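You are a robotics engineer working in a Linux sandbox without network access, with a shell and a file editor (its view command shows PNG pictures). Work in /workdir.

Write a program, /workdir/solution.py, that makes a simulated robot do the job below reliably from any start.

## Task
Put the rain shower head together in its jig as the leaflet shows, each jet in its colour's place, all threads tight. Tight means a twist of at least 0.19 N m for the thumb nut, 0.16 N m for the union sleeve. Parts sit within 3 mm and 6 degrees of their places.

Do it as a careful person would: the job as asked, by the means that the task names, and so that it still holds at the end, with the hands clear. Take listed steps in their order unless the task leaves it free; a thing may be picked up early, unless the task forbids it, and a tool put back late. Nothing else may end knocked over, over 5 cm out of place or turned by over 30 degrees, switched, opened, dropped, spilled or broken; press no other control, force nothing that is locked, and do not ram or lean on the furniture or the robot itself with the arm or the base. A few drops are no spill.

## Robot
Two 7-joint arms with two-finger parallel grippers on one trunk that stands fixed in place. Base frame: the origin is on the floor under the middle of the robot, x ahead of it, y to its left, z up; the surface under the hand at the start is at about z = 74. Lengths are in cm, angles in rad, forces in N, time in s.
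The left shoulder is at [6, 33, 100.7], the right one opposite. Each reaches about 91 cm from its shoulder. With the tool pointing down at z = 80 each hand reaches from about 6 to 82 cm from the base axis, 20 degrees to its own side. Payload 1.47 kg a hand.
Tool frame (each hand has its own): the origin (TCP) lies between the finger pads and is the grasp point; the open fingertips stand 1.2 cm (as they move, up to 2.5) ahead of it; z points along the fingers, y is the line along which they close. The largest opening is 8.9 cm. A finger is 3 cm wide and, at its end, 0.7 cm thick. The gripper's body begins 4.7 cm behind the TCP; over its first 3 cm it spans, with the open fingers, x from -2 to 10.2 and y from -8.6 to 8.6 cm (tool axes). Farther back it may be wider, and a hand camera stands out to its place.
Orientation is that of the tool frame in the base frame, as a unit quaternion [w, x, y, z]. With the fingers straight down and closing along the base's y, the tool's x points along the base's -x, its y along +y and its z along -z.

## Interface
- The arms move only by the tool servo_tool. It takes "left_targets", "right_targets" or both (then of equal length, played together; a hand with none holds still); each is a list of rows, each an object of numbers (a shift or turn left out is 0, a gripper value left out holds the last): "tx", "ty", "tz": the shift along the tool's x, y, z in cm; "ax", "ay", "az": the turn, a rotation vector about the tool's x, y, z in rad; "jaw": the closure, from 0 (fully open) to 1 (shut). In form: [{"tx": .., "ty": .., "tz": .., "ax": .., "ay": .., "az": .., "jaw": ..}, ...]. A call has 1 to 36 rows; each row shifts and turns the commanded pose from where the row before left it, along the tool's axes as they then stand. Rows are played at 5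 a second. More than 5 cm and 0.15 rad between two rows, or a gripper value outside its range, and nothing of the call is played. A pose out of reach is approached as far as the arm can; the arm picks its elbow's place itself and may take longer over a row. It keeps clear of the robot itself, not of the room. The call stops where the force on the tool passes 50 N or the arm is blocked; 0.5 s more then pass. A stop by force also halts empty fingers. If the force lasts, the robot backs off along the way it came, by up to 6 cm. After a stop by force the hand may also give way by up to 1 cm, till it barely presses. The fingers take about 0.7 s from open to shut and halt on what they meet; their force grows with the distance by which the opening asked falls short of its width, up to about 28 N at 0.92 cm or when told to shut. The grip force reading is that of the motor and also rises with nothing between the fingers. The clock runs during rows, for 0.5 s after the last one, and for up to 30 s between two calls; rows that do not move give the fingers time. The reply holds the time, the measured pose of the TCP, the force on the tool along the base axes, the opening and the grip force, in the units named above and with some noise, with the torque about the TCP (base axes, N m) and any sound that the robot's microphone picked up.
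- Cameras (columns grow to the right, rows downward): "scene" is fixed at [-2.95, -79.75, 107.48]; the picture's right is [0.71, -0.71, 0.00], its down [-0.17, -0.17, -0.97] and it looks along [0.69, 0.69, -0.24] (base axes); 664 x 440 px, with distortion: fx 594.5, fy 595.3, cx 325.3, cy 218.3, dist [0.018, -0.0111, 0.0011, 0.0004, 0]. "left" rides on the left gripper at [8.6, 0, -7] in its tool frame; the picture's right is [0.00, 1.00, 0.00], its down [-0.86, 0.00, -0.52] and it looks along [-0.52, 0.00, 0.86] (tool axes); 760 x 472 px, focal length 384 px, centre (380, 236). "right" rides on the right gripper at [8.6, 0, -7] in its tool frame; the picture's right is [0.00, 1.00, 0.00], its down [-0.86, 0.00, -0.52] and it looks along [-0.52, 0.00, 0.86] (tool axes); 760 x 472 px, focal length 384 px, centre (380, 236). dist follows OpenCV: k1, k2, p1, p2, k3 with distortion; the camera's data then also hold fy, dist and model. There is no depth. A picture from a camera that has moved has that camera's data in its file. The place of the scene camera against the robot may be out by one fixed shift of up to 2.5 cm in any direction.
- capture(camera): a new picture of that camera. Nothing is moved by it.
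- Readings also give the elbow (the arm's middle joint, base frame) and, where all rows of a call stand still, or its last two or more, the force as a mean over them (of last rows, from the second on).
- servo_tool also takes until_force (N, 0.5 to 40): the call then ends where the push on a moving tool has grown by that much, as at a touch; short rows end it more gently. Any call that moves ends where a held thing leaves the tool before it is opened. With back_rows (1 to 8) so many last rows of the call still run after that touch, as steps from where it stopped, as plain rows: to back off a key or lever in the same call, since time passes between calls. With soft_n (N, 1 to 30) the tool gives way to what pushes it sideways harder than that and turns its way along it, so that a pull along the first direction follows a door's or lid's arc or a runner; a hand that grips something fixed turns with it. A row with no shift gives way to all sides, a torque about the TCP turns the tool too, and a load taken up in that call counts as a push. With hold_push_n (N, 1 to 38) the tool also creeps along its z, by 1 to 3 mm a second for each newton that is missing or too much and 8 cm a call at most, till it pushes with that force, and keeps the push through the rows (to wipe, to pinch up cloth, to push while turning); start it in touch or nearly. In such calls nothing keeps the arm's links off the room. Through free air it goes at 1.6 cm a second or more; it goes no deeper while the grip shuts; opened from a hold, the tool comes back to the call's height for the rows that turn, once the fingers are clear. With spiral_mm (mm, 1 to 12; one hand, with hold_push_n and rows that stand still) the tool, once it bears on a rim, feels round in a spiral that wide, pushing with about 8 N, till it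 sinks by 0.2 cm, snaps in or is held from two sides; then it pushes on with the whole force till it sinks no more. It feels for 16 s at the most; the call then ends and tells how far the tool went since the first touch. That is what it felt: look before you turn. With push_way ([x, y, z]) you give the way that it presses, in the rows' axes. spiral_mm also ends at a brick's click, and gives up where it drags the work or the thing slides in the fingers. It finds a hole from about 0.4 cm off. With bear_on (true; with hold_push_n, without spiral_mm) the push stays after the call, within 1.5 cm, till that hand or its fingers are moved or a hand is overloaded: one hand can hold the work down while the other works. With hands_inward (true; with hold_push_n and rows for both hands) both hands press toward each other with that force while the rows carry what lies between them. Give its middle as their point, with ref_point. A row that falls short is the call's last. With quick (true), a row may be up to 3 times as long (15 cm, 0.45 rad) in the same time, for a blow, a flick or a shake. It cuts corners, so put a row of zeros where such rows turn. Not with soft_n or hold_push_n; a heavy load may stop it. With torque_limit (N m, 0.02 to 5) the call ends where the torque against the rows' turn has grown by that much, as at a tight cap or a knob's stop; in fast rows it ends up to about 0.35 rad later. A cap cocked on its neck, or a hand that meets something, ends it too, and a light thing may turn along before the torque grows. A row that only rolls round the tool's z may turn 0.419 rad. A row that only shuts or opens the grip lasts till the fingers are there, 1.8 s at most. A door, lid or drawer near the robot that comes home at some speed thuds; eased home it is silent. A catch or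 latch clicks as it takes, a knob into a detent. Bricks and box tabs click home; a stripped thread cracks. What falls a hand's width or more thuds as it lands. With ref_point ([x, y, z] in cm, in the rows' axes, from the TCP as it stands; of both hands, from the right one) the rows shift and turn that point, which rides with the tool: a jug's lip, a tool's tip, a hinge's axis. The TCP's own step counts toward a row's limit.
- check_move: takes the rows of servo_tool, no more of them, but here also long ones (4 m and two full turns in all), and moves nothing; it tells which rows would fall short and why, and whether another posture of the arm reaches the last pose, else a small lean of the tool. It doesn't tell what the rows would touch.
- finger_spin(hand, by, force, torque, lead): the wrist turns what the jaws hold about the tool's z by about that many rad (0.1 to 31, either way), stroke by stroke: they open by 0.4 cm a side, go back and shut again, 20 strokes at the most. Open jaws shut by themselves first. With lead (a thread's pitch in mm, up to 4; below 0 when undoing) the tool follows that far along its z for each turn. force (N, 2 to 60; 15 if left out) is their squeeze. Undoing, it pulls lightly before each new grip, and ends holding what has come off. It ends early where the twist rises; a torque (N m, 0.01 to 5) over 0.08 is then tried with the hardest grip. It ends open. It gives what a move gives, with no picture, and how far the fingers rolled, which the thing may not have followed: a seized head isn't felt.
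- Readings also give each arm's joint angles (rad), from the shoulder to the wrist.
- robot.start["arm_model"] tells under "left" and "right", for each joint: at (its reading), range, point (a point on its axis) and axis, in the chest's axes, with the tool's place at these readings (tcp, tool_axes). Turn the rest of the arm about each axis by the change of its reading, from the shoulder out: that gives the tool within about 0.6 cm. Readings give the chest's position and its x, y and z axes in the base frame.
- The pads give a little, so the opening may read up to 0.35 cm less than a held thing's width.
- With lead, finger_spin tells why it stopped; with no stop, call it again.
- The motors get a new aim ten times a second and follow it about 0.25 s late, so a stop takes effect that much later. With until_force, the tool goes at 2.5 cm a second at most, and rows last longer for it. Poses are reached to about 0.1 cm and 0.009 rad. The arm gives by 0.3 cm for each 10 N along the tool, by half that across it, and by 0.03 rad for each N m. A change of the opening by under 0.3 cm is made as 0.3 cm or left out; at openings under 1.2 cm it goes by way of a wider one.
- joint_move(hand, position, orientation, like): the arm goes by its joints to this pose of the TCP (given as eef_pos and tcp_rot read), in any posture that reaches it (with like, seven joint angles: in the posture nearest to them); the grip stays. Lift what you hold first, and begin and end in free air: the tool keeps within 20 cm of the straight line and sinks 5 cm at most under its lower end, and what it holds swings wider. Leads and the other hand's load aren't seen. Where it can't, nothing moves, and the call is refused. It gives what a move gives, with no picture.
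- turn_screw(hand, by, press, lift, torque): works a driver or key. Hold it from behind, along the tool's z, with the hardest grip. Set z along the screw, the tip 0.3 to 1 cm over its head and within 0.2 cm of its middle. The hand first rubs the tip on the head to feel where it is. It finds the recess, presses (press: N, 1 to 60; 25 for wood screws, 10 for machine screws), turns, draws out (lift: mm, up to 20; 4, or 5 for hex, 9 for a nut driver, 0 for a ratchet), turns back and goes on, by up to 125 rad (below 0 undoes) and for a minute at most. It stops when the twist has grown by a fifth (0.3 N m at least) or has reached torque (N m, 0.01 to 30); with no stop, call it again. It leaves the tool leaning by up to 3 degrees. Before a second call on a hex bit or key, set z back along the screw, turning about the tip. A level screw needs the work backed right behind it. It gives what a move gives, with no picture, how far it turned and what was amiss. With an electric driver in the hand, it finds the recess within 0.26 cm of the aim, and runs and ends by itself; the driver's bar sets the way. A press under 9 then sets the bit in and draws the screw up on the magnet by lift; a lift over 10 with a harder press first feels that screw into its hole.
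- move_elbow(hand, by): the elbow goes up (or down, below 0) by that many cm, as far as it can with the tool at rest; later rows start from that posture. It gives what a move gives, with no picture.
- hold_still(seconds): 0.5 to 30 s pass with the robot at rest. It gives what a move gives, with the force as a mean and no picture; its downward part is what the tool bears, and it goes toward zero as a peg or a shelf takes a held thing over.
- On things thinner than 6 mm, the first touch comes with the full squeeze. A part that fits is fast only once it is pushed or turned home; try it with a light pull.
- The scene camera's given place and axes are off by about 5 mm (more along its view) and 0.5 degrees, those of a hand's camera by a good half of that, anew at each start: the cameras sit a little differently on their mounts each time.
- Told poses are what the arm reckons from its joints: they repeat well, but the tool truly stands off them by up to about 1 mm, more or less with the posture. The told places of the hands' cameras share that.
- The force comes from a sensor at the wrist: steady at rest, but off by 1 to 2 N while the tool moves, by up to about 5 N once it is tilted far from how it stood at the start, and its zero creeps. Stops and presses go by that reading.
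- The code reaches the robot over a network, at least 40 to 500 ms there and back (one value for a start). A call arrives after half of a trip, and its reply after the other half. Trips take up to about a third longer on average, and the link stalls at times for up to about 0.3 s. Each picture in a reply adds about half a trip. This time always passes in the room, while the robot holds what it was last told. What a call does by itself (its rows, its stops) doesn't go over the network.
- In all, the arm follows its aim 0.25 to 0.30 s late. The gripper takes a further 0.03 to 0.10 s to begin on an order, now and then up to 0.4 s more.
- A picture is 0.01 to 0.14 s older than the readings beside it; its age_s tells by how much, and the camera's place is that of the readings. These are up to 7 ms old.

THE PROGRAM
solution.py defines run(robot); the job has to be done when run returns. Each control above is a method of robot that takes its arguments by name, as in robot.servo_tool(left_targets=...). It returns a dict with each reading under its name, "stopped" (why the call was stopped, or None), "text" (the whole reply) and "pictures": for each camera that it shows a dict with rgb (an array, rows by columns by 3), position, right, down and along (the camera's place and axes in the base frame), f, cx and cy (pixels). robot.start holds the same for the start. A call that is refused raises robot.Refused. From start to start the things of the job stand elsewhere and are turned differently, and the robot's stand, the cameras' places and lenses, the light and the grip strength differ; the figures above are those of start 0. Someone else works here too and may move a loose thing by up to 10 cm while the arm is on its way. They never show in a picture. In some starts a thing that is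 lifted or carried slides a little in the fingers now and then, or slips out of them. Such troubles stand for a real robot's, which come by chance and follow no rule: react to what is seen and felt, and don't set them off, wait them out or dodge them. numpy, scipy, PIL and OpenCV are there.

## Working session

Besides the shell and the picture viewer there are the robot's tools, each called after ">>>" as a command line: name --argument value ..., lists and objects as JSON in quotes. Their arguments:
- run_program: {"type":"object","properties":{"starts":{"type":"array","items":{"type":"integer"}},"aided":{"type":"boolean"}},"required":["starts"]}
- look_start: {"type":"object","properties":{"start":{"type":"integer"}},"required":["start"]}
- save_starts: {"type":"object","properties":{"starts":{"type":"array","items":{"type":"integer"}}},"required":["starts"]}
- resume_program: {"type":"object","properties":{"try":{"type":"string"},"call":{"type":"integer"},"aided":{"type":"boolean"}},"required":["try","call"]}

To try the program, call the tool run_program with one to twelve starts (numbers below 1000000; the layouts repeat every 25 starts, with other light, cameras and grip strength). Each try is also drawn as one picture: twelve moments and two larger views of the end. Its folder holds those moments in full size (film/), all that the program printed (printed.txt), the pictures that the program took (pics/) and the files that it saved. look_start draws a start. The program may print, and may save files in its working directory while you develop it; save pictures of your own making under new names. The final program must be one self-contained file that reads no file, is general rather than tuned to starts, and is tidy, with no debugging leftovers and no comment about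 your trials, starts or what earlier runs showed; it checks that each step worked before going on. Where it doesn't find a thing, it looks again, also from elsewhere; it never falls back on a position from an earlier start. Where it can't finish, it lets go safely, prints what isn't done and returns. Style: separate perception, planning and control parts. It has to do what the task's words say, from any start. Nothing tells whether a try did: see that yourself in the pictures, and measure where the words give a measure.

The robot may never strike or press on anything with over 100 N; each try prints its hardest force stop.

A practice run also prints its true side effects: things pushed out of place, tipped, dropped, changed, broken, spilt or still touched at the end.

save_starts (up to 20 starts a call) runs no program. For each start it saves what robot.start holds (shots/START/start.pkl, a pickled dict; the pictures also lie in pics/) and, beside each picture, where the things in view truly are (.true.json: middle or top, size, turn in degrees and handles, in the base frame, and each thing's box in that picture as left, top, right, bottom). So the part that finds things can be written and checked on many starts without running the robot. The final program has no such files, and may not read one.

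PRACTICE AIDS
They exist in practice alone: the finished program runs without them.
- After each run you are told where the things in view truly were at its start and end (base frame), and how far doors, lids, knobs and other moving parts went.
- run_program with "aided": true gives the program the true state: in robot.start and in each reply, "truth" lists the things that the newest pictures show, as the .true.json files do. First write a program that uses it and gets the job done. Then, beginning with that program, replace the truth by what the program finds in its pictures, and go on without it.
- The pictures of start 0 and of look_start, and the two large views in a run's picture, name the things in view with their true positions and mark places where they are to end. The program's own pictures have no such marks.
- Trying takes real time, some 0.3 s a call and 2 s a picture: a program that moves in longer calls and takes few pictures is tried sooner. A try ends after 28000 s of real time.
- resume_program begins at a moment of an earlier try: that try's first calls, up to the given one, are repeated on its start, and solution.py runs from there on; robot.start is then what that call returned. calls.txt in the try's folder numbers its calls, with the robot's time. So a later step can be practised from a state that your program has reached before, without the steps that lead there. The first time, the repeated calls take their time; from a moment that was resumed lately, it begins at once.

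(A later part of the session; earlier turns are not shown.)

```bash
cd /workdir && ls && wc -l src/* && cat build.sh && cat src/1_models.py
```

```text
build.sh
dev
pics
runs
shots
solution.py
src
start0
  263 src/1_models.py
  348 src/2_perception.py
  106 src/3_scene.py
  343 src/4_planning.py
  122 src/5_control.py
  320 src/6_job.py
   71 src/9_dev.py
   10 src/x1.py
 1583 total
#!/bin/bash
# usage: build.sh [dev [experiment.py]]
cd /workdir; cat src/[1-8]_*.py > solution.py
[ -n "$1" ] && cat src/9_dev.py >> solution.py
[ -n "$2" ] && cat src/$2 >> solution.py
python3 -c "import solution" && wc -l solution.py
"""Assembles the rain shower head in its jig with two arms and their hand cameras.

The file has five parts: models of the things, perception, planning, control and
the job itself. Lengths are in cm, angles in rad, forces in N and torques in N m.
"""
import itertools
from dataclasses import dataclass

import cv2
import numpy as np
from scipy.ndimage import map_coordinates, maximum_filter
from scipy.spatial.transform import Rotation

# =============================================================================
# Models
# =============================================================================

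DEG = np.pi / 180
UP = np.array([0.0, 0.0, 1.0])
TABLE_Z = 74.0
MAX_OPENING = 8.89
LEAFLET_HALF, LEAFLET_HEIGHT, LEAFLET_SLOPE = 21.0, 27.0, 63 * DEG


def unit(v):
    v = np.asarray(v, float)
    return v / np.maximum(np.linalg.norm(v, axis=-1, keepdims=True), 1e-9)


def xyz(x, y, z):
    return np.stack(np.broadcast_arrays(x, y, z), axis=-1).astype(float)


def turn(vector):
    return Rotation.from_rotvec(vector).as_matrix()


def heading(yaw):
    return xyz(np.cos(yaw), np.sin(yaw), 0)


def bearing(v):
    return np.arctan2(v[1], v[0])


def wrap(angle, period=2 * np.pi):
    return (angle + period / 2) % period - period / 2


def flat_distance(a, b):
    return float(np.hypot(a[0] - b[0], a[1] - b[1]))


class Pose:
    """A rigid placement: calling it maps points from its own frame to the outer one."""

    def __init__(self, p, R=None):
        self.p = np.array(p, float)
        self.R = np.eye(3) if R is None else R

    def __call__(self, points):
        return np.asarray(points) @ self.R.T + self.p

    def __matmul__(self, other):
        return Pose(self(other.p), self.R @ other.R)

    def inverse(self):
        return Pose(-self.p @ self.R, self.R.T)

    def shifted(self, by):
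        return Pose(self.p + by, self.R)

    def raised(self, by):
        return self.shifted(by * UP)

    def turned(self, vector, about):
        R = turn(vector)
        return Pose(about + R @ (self.p - about), R @ self.R)

    def levelled(self):
        """The nearest pose whose z axis points straight up."""
        return self.turned(unit(np.cross(self.axis, UP)) * self.tilt, self.p)

    @property
    def axis(self):
        return self.R[:, 2]

    @property
    def tilt(self):
        return float(np.arccos(np.clip(self.R[2, 2], -1, 1)))

    @property
    def yaw(self):
        return bearing(self.R[:, 0])


def circle(radius, z, x=0.0, y=0.0):
    """Edge elements of a level circle: rows of a point and its tangent."""
    a = np.linspace(0, 2 * np.pi, int(14 + 14 * radius), endpoint=False)
    return np.hstack([radius * heading(a) + [x, y, z], heading(a + np.pi / 2)])


def line(start, end, step=0.3):
    start, end = np.asarray(start, float), np.asarray(end, float)
    n = max(1, int(np.linalg.norm(end - start) / step))
    points = start + np.outer((np.arange(n) + 0.5) / n, end - start)
    return np.hstack([points, np.tile(unit(end - start), (n, 1))])


def corners(half, z=0.0):
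    return xyz(half * np.array([1, -1, -1, 1]), half * np.array([1, 1, -1, -1]), z)


def square(half, z):
    c = corners(half, z)
    return np.vstack([line(c[i - 1], c[i], 0.6) for i in range(4)])


@dataclass
class Hold:
    """Where a part is gripped: its width there, and two heights over its foot."""
    width: float
    lowest: float           # of the finger pads
    pinch: float            # of the middle of the gripped face


class Round:
    """A turned part, standing on its foot at the origin: cylinders (radius, from, to)."""

    def __init__(self, name, colour, sections, bores=(0, 0), ball=None, rests=(), steady=0.0, hold=None):
        self.name, self.colour, self.sections, self.hold = name, colour, sections, hold
        self.steady = steady        # let go within this tilt, it falls back on its foot
        self.ball = ball            # radius and height of a spherical section
        self.rests = rests          # tilts at which it can lie on a level surface
        self.height = sections[-1][2]
        self.middle = UP * self.height / 2
        self._z = np.arange(-0.1, self.height + 0.1, 0.02)
        self._r = np.full_like(self._z, -1.0)
        for r, z0, z1 in sections:
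            self._r[(self._z > z0 + 0.02) & (self._z < z1 - 0.02)] = r
        if ball:
            bulge = ball[0] ** 2 - (self._z - ball[1]) ** 2
            self._r = np.where(bulge > 0, np.maximum(self._r, np.sqrt(abs(bulge))), self._r)
        self.radius = self._r.max()
        radii = [0] + [r for r, _, _ in sections] + [0]
        rims = [circle(r, z) for r, z in zip(bores, (0, self.height)) if r]
        for i, (r, z0, z1) in enumerate(sections):
            rims += [circle(r, z) for z, beside in ((z0, radii[i]), (z1, radii[i + 2])) if r > beside]
        self._rims = np.vstack(rims)
        ends = ((sections[0][0], bores[0], 0), (sections[-1][0], bores[1], self.height))
        self._skin = np.vstack([circle((r + bore) / 2, z) for r, bore, z in ends]
                               + [circle(r, (z0 + z1) / 2) for r, z0, z1 in sections])[:, :3]

    def _in_sight(self, points, eye):
        steps = np.geomspace(0.08, 5.0, 26)[:, None, None]
        way = points + steps * unit(eye - points)
        inside = np.hypot(way[..., 0], way[..., 1]) < np.interp(way[..., 2], self._z, self._r) - 0.03
        return ~inside.any(axis=0)

    def edges(self, eye):
        """The rims and outlines that show from eye."""
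        found = [self._rims]
        for (r, z0, z1), side in itertools.product(self.sections, (-1, 1)):
            if np.hypot(*eye[:2]) > r + 0.15 * abs(eye[2]):
                at = r * heading(bearing(eye) + side * np.arccos(r / np.hypot(*eye[:2])))
                found.append(line(at + z0 * UP, at + z1 * UP))
        if self.ball:
            facing = Rotation.align_vectors([eye - self.ball[1] * UP], [UP])[0].as_matrix()
            ring = circle(self.ball[0], 0)
            found.append(np.hstack([ring[:, :3] @ facing.T + self.ball[1] * UP, ring[:, 3:] @ facing.T]))
        found = np.vstack(found)
        return found[self._in_sight(found[:, :3], eye)]

    def skin(self, eye):
        """Surface points that show the part's colour from eye."""
        return self._skin[self._in_sight(self._skin, eye)]

    def depth(self, tilt):
        """How far the lowest point lies under the middle at this tilt."""
        solid = self._r > 0
        along = (self.middle[2] - self._z[solid]) * np.cos(tilt) + 0.03 * abs(np.cos(tilt))
        return float((along + self._r[solid] * np.sin(tilt)).max())

    def resting(self, middle, floor, tilt=0.0, yaw=0.0):
        """The pose on a level floor, with the top leaning toward yaw."""
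        R = turn(yaw * UP) @ turn([0, tilt, 0])
        return Pose([middle[0], middle[1], floor + self.depth(tilt)] - R @ self.middle, R)


class Flat:
    """A square part: fixed edges, and round posts that stand on it."""

    def __init__(self, name, colour, half, height, rims, skin, posts=(), hold=None):
        self.name, self.colour, self.half, self.height, self.hold = name, colour, half, height, hold
        self.middle = UP * height / 2
        self._rims, self._skin, self._posts = np.vstack(rims), skin, posts

    def edges(self, eye):
        return np.vstack([self._rims] + [post.edges(eye - at) + [*at, 0, 0, 0] for post, at in self._posts])

    def skin(self, eye):
        return self._skin


def jet(name, colour):
    return Round(name, colour, [(1.12, 0, 0.55), (1.43, 0.55, 0.85), (0.88, 0.85, 2.05)], (0.5, 0.5),
                 rests=(61 * DEG, 115 * DEG), steady=32 * DEG, hold=Hold(1.76, 1.05, 1.55))


RAIN_JET, MIST_JET, MASSAGE_JET = jet("rain jet", "blue"), jet("mist jet", "white"), jet("massage jet", "red")
NUT = Round("thumb nut", "gold", [(0.9, 0, 0.3), (1.27, 0.3, 1.5)], (0.3, 0.3),
            rests=(90 * DEG,), steady=32 * DEG, hold=Hold(2.54, 0.35, 0.9))
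LIMITER = Round("flow limiter", "green", [(0.81, 0, 0.7), (1.25, 0.7, 1.6)], (0.45, 0.47),
                rests=(58 * DEG, 90 * DEG), steady=22 * DEG, hold=Hold(2.5, 0.8, 1.15))
BALL_JOINT = Round("ball joint", "gold", [(0.38, 0, 0.5), (0.73, 1.0, 4.7)], (0, 0.53), ball=(1.05, 1.3),
                   rests=(96 * DEG,), hold=Hold(1.46, 3.0, 3.8))
SLEEVE = Round("union sleeve", "steel", [(1.75, 0, 3.5)], (1.35, 0.875),
               rests=(90 * DEG,), steady=22 * DEG, hold=Hold(3.5, 1.5, 2.3))
FILTER = Round("inlet filter", "gold", [(0.47, 0, 1.0), (0.95, 1.0, 2.0)], (0, 0.4),
               rests=(64 * DEG, 90 * DEG), steady=5 * DEG, hold=Hold(1.9, 1.1, 1.5))
KIT = {RAIN_JET: 4, MIST_JET: 4, MASSAGE_JET: 1, NUT: 4, LIMITER: 1, BALL_JOINT: 1, SLEEVE: 1, FILTER: 1}

# The face plate's frame has its origin in the middle of its upper face.
PLATE_LEVEL = 0.95          # that face over the table
RIM_HEIGHT = 0.6
JIG_HALF = 9.4
HOLE_PITCH, HOLE_RADIUS = 4.2, 1.19
HOLES = [xyz(i, k, 0) * HOLE_PITCH for i in (1, 0, -1) for k in (1, 0, -1)]
JET_FOR_HOLE = [(MASSAGE_JET, MIST_JET, RAIN_JET)[np.count_nonzero(hole)] for hole in HOLES]
SEAL_WALL = 7.22            # from the seal frame's middle to the middle of a wall
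STUD_FEET = corners(6.3)
STUD = Round("stud", "gold", [(0.27, 0, 3.05)])
STUD_END = Round("stud end", "gold", [(0.27, 0, 1.05)])
SPIGOT = Round("spigot", "gold", [(1.3, 0, 2.42)], (0, 0.88))
PIPE_END = Round("pipe end", "gold", [(0.73, 0, 1.0)], (0, 0.53))
STUD_POSTS = [(STUD, foot) for foot in STUD_FEET]
STUD_SKIN = np.vstack([STUD_FEET + z * UP for z in (2.3, 2.6, 2.9)])

COVER = Flat("back cover", "steel", 8.0, 1.38, [square(8.0, 1.38)] + [circle(0.4, 1.38, *at[:2]) for at in STUD_FEET],
             square(7.0, 1.38)[::3, :3], [(SPIGOT, 1.38 * UP)], Hold(2.6, 1.7, 2.7))
SEAL = Flat("seal frame", "orange", 7.45, 1.6, [square(7.45, 1.6), square(7.0, 1.6)], square(SEAL_WALL, 1.6)[:, :3],
            hold=Hold(0.45, 0.75, 1.2))


def face_plate(filled=()):
    """The face plate as it looks with jets in the holes of these numbers."""
    rims = [circle(1.43, 0.3, *at[:2]) if i in filled else circle(HOLE_RADIUS, 0, *at[:2])
            for i, at in enumerate(HOLES)]
    return Flat("face plate", "gold", 8.0, 0.0, rims, STUD_SKIN, STUD_POSTS)


def fingertip(opening):
    """How far the fingertips stand ahead of the TCP; they swing on links 5.5 cm long."""
    return np.sqrt(5.5 ** 2 - (opening / 2 - 0.9) ** 2) - 2.98


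def finger_blocks(opening):
    """The corners of the convex pieces of both fingers, in the tool frame."""
    pieces = [(1.5, 0.0, 4.2, 0.7, 0.7), (0.6, 0.8, 4.2, 1.35, 1.35), (1.9, 4.1, 7.5, 1.2, 4.2)]
    return [np.array([[x, side * (opening / 2 + y), fingertip(opening) - back]
                      for back, thick in ((front, thin), (rear, thick))
                      for y in (0, thick) for x in (-half, half)])
            for side in (-1, 1) for half, front, rear, thin, thick in pieces]
```

```bash
cd /workdir && cat src/2_perception.py
```

```text
# =============================================================================
# Perception
# =============================================================================

CAMERA_IN_TOOL = Pose([8.63, 0, -7.0], turn([0, -31.15 * DEG, 0]) @ turn(90 * DEG * UP))
CELL = 0.4                  # of the maps seen from above
MAP_X, MAP_Y = np.meshgrid(np.arange(20, 112, CELL), np.arange(-76, 76, CELL), indexing="ij")


def ramp(value, zero, one):
    return np.clip((value - zero) / (one - zero), 0, 1)


# How well a pixel shows a colour, from its redness, blueness and brightness
# (all logarithmic, and taken against the table's).
COLOURS = {
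    "table": lambda r, b, v: ramp(np.hypot(r, b), 0.13, 0.07),
    "blue": lambda r, b, v: ramp(b - r, 0.2, 0.45),
    "red": lambda r, b, v: ramp(r, 0.45, 0.7) * ramp(b, -0.35, -0.2),
    "green": lambda r, b, v: ramp(r, -0.1, -0.25) * ramp(b, 0.05, -0.1),
    "gold": lambda r, b, v: ramp(b - 0.3 * np.maximum(v, 0), -0.18, -0.35) * ramp(r, -0.05, 0.1),
    "orange": lambda r, b, v: ramp(r + 0.3 * b, 0.22, 0.32) * ramp(b, -0.2, -0.35),
    "white": lambda r, b, v: ramp(np.hypot(r - 0.19, b - 0.13), 0.19, 0.12) * ramp(v, -0.4, 0.0),
    "steel": lambda r, b, v: ramp(np.hypot(r - 0.2, b - 0.07), 0.2, 0.14),
    "black": lambda r, b, v: ramp(v, -0.3, -0.55) * ramp(np.hypot(r, b), 0.07, 0.13),
}


class Camera:
    """What has been learnt about one hand camera."""

    def __init__(self):
        self.mount = np.zeros(6)    # its shift and turn from the told place, in its own axes
        self.offset = np.zeros(3)   # from its arm's reckoning to the frame that both arms share
        self.table_tone = np.array([-0.14, -0.22, 4.6], np.float32)


class View:
    """A hand camera's picture, with its geometry and its colour and edge maps."""

    def __init__(self, picture, camera, opening):
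        self.camera = camera
        self.told = Pose(picture["position"], np.column_stack([picture[k] for k in ("right", "down", "along")]))
        self.f = picture["f"]
        self.centre = np.array([picture["cx"], picture["cy"]]) - 0.5
        self.rgb = cv2.GaussianBlur(np.asarray(picture["rgb"], np.float32), (0, 0), 0.8)
        log = np.log(self.rgb + 12)
        tone = np.dstack([log[..., 0] - log[..., 1], log[..., 2] - log[..., 1], log[..., 1]])
        sample = tone[::4, ::4].reshape(-1, 3)
        table = sample[np.linalg.norm(sample[:, :2] - camera.table_tone[:2], axis=1) < 0.13]
        if len(table) > 0.1 * len(sample):
            camera.table_tone = np.median(table, axis=0)
        self.tone = tone - camera.table_tone
        gx, gy = (cv2.Sobel(log, cv2.CV_32F, *order, scale=1 / 8) for order in ((1, 0), (0, 1)))
        xx, yy, xy = (gx * gx).sum(2), (gy * gy).sum(2), (gx * gy).sum(2)
        self.grain = np.dstack([xx - yy, 2 * xy]) / (xx + yy + 0.05 ** 2)[..., None]
        self.clear = np.zeros(tone.shape[:2], np.uint8)
        self.clear[3:-3, 3:-3] = 1
        for block in finger_blocks(opening):
            self.hide(self.tool(block), 3 if camera.mount.any() else 24)

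    @property
    def pose(self):
        return self.told.shifted(self.camera.offset) @ Pose(self.camera.mount[:3], turn(self.camera.mount[3:]))

    @property
    def tool(self):
        return self.told.shifted(self.camera.offset) @ CAMERA_IN_TOOL.inverse()

    def project(self, points):
        local = self.pose.inverse()(points)
        return self.f * local[..., :2] / np.maximum(local[..., 2:], 0.5) + self.centre

    def on_level(self, pixels, z):
        """Where the rays through these pixels meet the level z."""
        pose = self.pose
        rays = np.insert((pixels - self.centre) / self.f, 2, 1, axis=-1) @ pose.R.T
        return pose.p + rays * (z - pose.p[2]) / np.minimum(rays[..., 2:], -0.05)

    def hide(self, points, margin):
        """Leaves the outline of these points, and margin pixels round it, out of account."""
        hull = cv2.convexHull(self.project(points).round().astype(np.int32))
        cv2.fillConvexPoly(self.clear, hull, 0)
        cv2.polylines(self.clear, [hull], True, 0, 2 * margin)

    def at(self, pixels):
        """The index of the nearest pixels; what lies outside falls on the unclear border."""
        rows, cols = self.clear.shape
        return (np.clip(pixels[..., 1] + 0.5, 0, rows - 1).astype(int),
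                np.clip(pixels[..., 0] + 0.5, 0, cols - 1).astype(int))

    def sees(self, points):
        return self.clear[self.at(self.project(points))] > 0

    def colour(self, name, index=Ellipsis):
        return COLOURS[name](*np.moveaxis(self.tone[index], -1, 0))

    def outline(self, shape, pose):
        """The shape's visible edge points, with their pixels and normals in the picture."""
        edges = shape.edges(pose.inverse()(self.pose.p))
        points = pose(edges[:, :3])
        pixels = self.project(points)
        along = unit(self.project(points + 0.01 * edges[:, 3:] @ pose.R.T) - pixels)
        return points, pixels, along[:, ::-1] * [1, -1]

    def nearest_edges(self, pixels, normals, reach):
        """How far along each normal the picture has an edge, and a weight for it."""
        steps = np.arange(-reach - 0.75, reach + 0.8, 0.25)
        way = pixels[:, None] + normals[:, None] * steps[:, None]
        values = np.stack([map_coordinates(self.rgb[..., c], [way[..., 1], way[..., 0]], order=1, mode="nearest")
                           for c in range(3)], axis=-1)
        rise = np.linalg.norm(values[:, 6:] - values[:, :-6], axis=-1)
        steps = steps[3:-3]
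        peak = np.zeros_like(rise, bool)
        peak[:, 1:-1] = (rise[:, 1:-1] >= rise[:, :-2]) & (rise[:, 1:-1] > rise[:, 2:])
        contrast = peak * rise / (values[:, 3:-3].mean(-1) + 25)
        best = (contrast * np.exp(-0.7 * (steps / reach) ** 2)).argmax(axis=1)
        weight = ramp(contrast[np.arange(len(best)), best], 0.04, 0.2) * self.clear[self.at(pixels)]
        return steps[best], weight


def match(shape, pose, views, shifts=np.zeros((1, 3))):
    """How well the views show the shape at pose (0 to 1), for each of the shifts."""
    edge, edge_count, tint, tint_count, needed = 0.0, 0.0, 0.0, 1e-6, 1.0
    for view in views:
        points, _, normals = view.outline(shape, pose)
        index = view.at(view.project(points + shifts[:, None]))
        doubled = np.column_stack([normals[:, 0] ** 2 - normals[:, 1] ** 2, 2 * normals[:, 0] * normals[:, 1]])
        edge = edge + ((view.grain[index] * doubled).sum(-1) * view.clear[index]).sum(-1)
        edge_count = edge_count + view.clear[index].sum(-1)
        needed = max(needed, min(0.6 * len(points), 60))
        skin = pose(shape.skin(pose.inverse()(view.pose.p)))
        index = view.at(view.project(skin + shifts[:, None]))
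        tint = tint + (view.colour(shape.colour, index) * view.clear[index]).sum(-1)
        tint_count = tint_count + view.clear[index].sum(-1)
    return edge / np.maximum(edge_count, needed) * ramp(tint / tint_count, 0.1, 0.5) + np.zeros(len(shifts))


def slide(shape, pose, views, reach, step):
    """The best match, and its pose, among level shifts of up to reach."""
    ticks = np.arange(-reach, reach + step / 2, step)
    shifts = xyz(*np.meshgrid(ticks, ticks), 0).reshape(-1, 3)
    scores = match(shape, pose, views, shifts)
    return float(scores.max()), pose.shifted(shifts[scores.argmax()])


def edge_equations(shape, pose, view, reach):
    """The misfit of each edge element, its weight, and how it changes with a shift and
    turn of the shape (base axes, about its middle) and of the camera (its own axes)."""
    points, pixels, normals = view.outline(shape, pose)
    misfit, weight = view.nearest_edges(pixels, normals, reach)
    local = view.pose.inverse()(points)
    pull = view.f / local[:, 2:] * np.column_stack([normals, -(normals * local[:, :2]).sum(1) / local[:, 2]])
    pull_base = pull @ view.pose.R.T
    by_shape = np.hstack([pull_base, np.cross(points - pose(shape.middle), pull_base)])
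    return misfit, weight, by_shape, -np.hstack([pull, np.cross(local, pull)])


def robust_step(jacobian, misfit, weight, moved, play, tolerance):
    """A least-squares step that discounts outliers and keeps moved + step near 0, within play."""
    step = np.zeros(len(play))
    for _ in range(6):
        w = 0.25 * weight / (1 + ((misfit - jacobian @ step) / tolerance) ** 2)
        step = np.linalg.solve((jacobian.T * w) @ jacobian + np.diag(play ** -2.0),
                               jacobian.T @ (w * misfit) - moved / play ** 2)
    return step


def fit(shape, pose, views, play, axes=np.eye(3), reaches=(4, 3, 2, 2)):
    """Draws the shape's edges onto the views'. play tells how far the pose may be out:
    three shifts and three turns along the given axes."""
    basis = np.kron(np.eye(2), axes)
    play, moved = np.maximum(play, 1e-5), np.zeros(6)
    for reach in reaches:
        misfit, weight, jacobian, _ = map(np.concatenate, zip(*(edge_equations(shape, pose, v, reach) for v in views)))
        step = robust_step(jacobian @ basis, misfit, weight, moved, play, 0.3 * reach)
        moved += step
        step = basis @ step
        pose = pose.turned(step[3:], pose(shape.middle)).shifted(step[:3])
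    return pose


def calibrate(camera, views, plate):
    """Finds how the camera sits on its mount from views of the empty face plate,
    taken from several sides. Returns the plate's pose as that arm has it."""
    shape = face_plate()
    play = np.array([1, 1, 0.3, 1e-5, 1e-5, 0.1] + [0.4] * 3 + [0.01] * 3)
    holes = np.array(HOLES)
    targets = []
    for view in views:
        own = slide(shape, plate, [view], 1.5, 0.1)[1]
        own = fit(shape, own, [view], [1, 1, 1, 0.01, 0.01, 0.1], reaches=(7, 5, 3, 2))
        targets.append(view.project(own(holes)))
    for reach in (None, None, 3, 2, 2):
        rows = []
        for view, target in zip(views, targets):
            if reach:
                rows.append(edge_equations(shape, plate, view, reach))
                continue
            points, _, normals = view.outline(shape, plate)
            nearest = np.linalg.norm(points[:, None] - plate(holes), axis=-1)
            misfit = ((target - view.project(plate(holes)))[nearest.argmin(1)] * normals).sum(1)
            rows.append((misfit, 1.0 * (nearest.min(1) < 1.5), *edge_equations(shape, plate, view, 1)[2:]))
        misfit, weight, by_shape, by_camera = map(np.concatenate, zip(*rows))
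        step = robust_step(np.hstack([by_shape, by_camera]), misfit, weight,
                           np.r_[np.zeros(6), camera.mount], play, 0.6 if reach else 50)
        plate = plate.turned(step[3:6], plate.p).shifted(step[:3])
        camera.mount += step[6:]
    return plate


def from_above(views, colour, z):
    """A map of how well the views show the colour at level z, and of how many see each cell."""
    total, count = np.zeros((2, *MAP_X.shape), np.float32)
    for view in views:
        index = view.at(view.project(xyz(MAP_X, MAP_Y, z)))
        total += view.colour(colour, index) * view.clear[index]
        count += view.clear[index]
    return total / np.maximum(count, 1), count


def find_pattern(views, z, bands, size=15):
    """The best pose for a pattern at level z. bands: (colour, weight, test), where test picks
    the cells, by their offsets from the pattern's origin, that count for that colour."""
    maps = {colour: from_above(views, colour, z)[0] for colour, _, _ in bands}
    ticks = np.arange(-int(size / CELL), int(size / CELL) + 1) * CELL
    x, y = np.meshgrid(ticks, ticks, indexing="ij")
    best_score, best_pose = -np.inf, None
    for yaw in np.arange(-45, 45, 2.5) * DEG:
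        u, v = x * np.cos(yaw) + y * np.sin(yaw), y * np.cos(yaw) - x * np.sin(yaw)
        score = 0
        for colour, weight, test in bands:
            cells = test(u, v).astype(np.float32)
            score = score + cv2.filter2D(maps[colour], -1, weight * cells / cells.sum(), borderType=cv2.BORDER_CONSTANT)
        if score.max() > best_score:
            cell = score.argmax()
            best_score, best_pose = score.max(), Pose([MAP_X.flat[cell], MAP_Y.flat[cell], z], turn(yaw * UP))
    return best_score, best_pose


def band(inner, outer):
    return lambda u, v: (np.maximum(abs(u), abs(v)) >= inner) & (np.maximum(abs(u), abs(v)) <= outer)


def strip(near, far, inner, outer):
    return lambda u, v: (u >= near) & (u <= far) & (abs(v) >= inner) & (abs(v) <= outer)


def in_holes(u, v):
    return band(0, 6)(u, v) & (np.hypot(wrap(u, HOLE_PITCH), wrap(v, HOLE_PITCH)) < 1.0)


PATTERNS = {
    "face plate": [("black", 1, band(8.2, 9.2)), ("black", 1, in_holes), ("black", -2, band(5.8, 7.2)),
                   ("table", 0.5, band(10.2, 11)), ("table", -1, band(0, 9))],
    "seal frame": [("orange", 2, band(6.9, 7.6)), ("orange", -1, band(4.8, 5.8)), ("orange", -1, band(8.6, 9.6))],
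    "back cover": [("steel", 1, band(4, 7.8)), ("black", -1, band(4, 9.6)), ("table", 1, band(8.4, 9.6)),
                   ("gold", 0.7, band(0, 1.2))],
    "leaflet": [("white", 1, strip(0, 1.5, 0, LEAFLET_HALF)), ("table", -1, strip(0, 3, 0, LEAFLET_HALF)),
                ("table", 2, strip(-2, 0, 0, LEAFLET_HALF)),
                ("table", 0.3, strip(0, 2, LEAFLET_HALF, LEAFLET_HALF + 3))],
}
LEVEL_PLAY = np.array([1, 1, 0.03, 0, 0, 0.2])
FREE_PLAY = np.array([1, 1, 1, 0.5, 0.5, 0.5])
SURE, LIKELY = 0.55, 0.38   # scores of a match


@dataclass(eq=False)
class Thing:
    """A part where it was last seen."""
    shape: object
    pose: Pose
    score: float = 1.0

    @property
    def middle(self):
        return self.pose(self.shape.middle)

    @property
    def upright(self):
        return self.pose.tilt < 8 * DEG


def settle(shape, pose, views, reach, play=LEVEL_PLAY, axes=np.eye(3)):
    """The shape as the views show it within reach of pose."""
    pose = fit(shape, slide(shape, pose, views, reach, max(0.04, reach / 10))[1], views, play, axes)
    return Thing(shape, pose, float(match(shape, pose, views)[0]))


def find_flat(shape, views, level):
    """The best candidate for a square part whose origin is at this level."""
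    pose = find_pattern(views, level + 0.7 * shape.height, PATTERNS[shape.name])[1]
    return settle(shape, pose.raised(-0.7 * shape.height), views, 0.8)


def find_leaflet(views):
    """The middle of the leaflet's lower edge, with x pointing under it, or None."""
    score, pose = find_pattern(views, TABLE_Z, PATTERNS["leaflet"], LEAFLET_HALF + 4)
    return pose if score > 1.6 else None


def find_table(views):
    """A map of the table top."""
    tint, count = from_above(views, "table", TABLE_Z)
    green = cv2.morphologyEx((tint * count > 0.7).astype(np.uint8), cv2.MORPH_OPEN, np.ones((9, 9)))
    return cv2.fillConvexPoly(np.zeros_like(green), cv2.convexHull(cv2.findNonZero(green)), 1)


def find_clutter(views, bare):
    """The middle, yaw and half sizes of each large patch that isn't table where it should be bare."""
    tint, count = from_above(views, "table", TABLE_Z + 1)
    patches = cv2.morphologyEx(((tint < 0.4) & (count > 1) & bare).astype(np.uint8), cv2.MORPH_OPEN, np.ones((5, 5)))
    found = []
    for contour in cv2.findContours(patches.T.copy(), cv2.RETR_EXTERNAL, cv2.CHAIN_APPROX_SIMPLE)[0]:
        middle, size, angle = cv2.minAreaRect(contour)
        if 25 < cv2.contourArea(contour) * CELL ** 2 < 400:
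            found.append((np.array(middle) * CELL + [MAP_X[0, 0], MAP_Y[0, 0]], angle * DEG,
                          (np.array(size) + 1.5) * CELL / 2))
    return found


def spots(views, colour, z):
    """The places at level z where the views show a patch of the colour, the plainest first."""
    tint = from_above(views, colour, z)[0]
    blob = cv2.GaussianBlur(tint, (0, 0), 0.8 / CELL) - cv2.GaussianBlur(tint, (0, 0), 3.0 / CELL)
    peaks = (blob == maximum_filter(blob, 7)) & (blob > 0.12)
    return xyz(MAP_X[peaks], MAP_Y[peaks], z)[np.argsort(-blob[peaks])]


def best_views(views, point, count=3):
    """The nearest of the views that show the point and what is round it."""
    showing = [view for view in views if view.sees(point + corners(1.0)).sum() >= 3]
    return sorted(showing, key=lambda view: np.linalg.norm(view.pose.p - point))[:count]


def find_standing(shape, spot, floor, views):
    return settle(shape, shape.resting(spot, floor), views, 1.5 if shape.height > 3 else 1.0)


def find_fallen(shape, spot, floor, views):
    """The best match near spot among all the ways in which a round part can come to rest."""
    poses = [shape.resting(spot, floor, tilt) for tilt in (0, np.pi)]
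    poses += [shape.resting(spot, floor, tilt, yaw) for tilt in shape.rests for yaw in np.arange(0, 360, 20) * DEG]
    ranked = sorted((slide(shape, pose, views, 1.2, 0.15) for pose in poses), key=lambda found: -found[0])
    play = np.array([1, 1, 0.05, 0.03, 0.03, 0.5])
    return max((settle(shape, pose, views, 0.12, play) for _, pose in ranked[:6]), key=lambda thing: thing.score)
```

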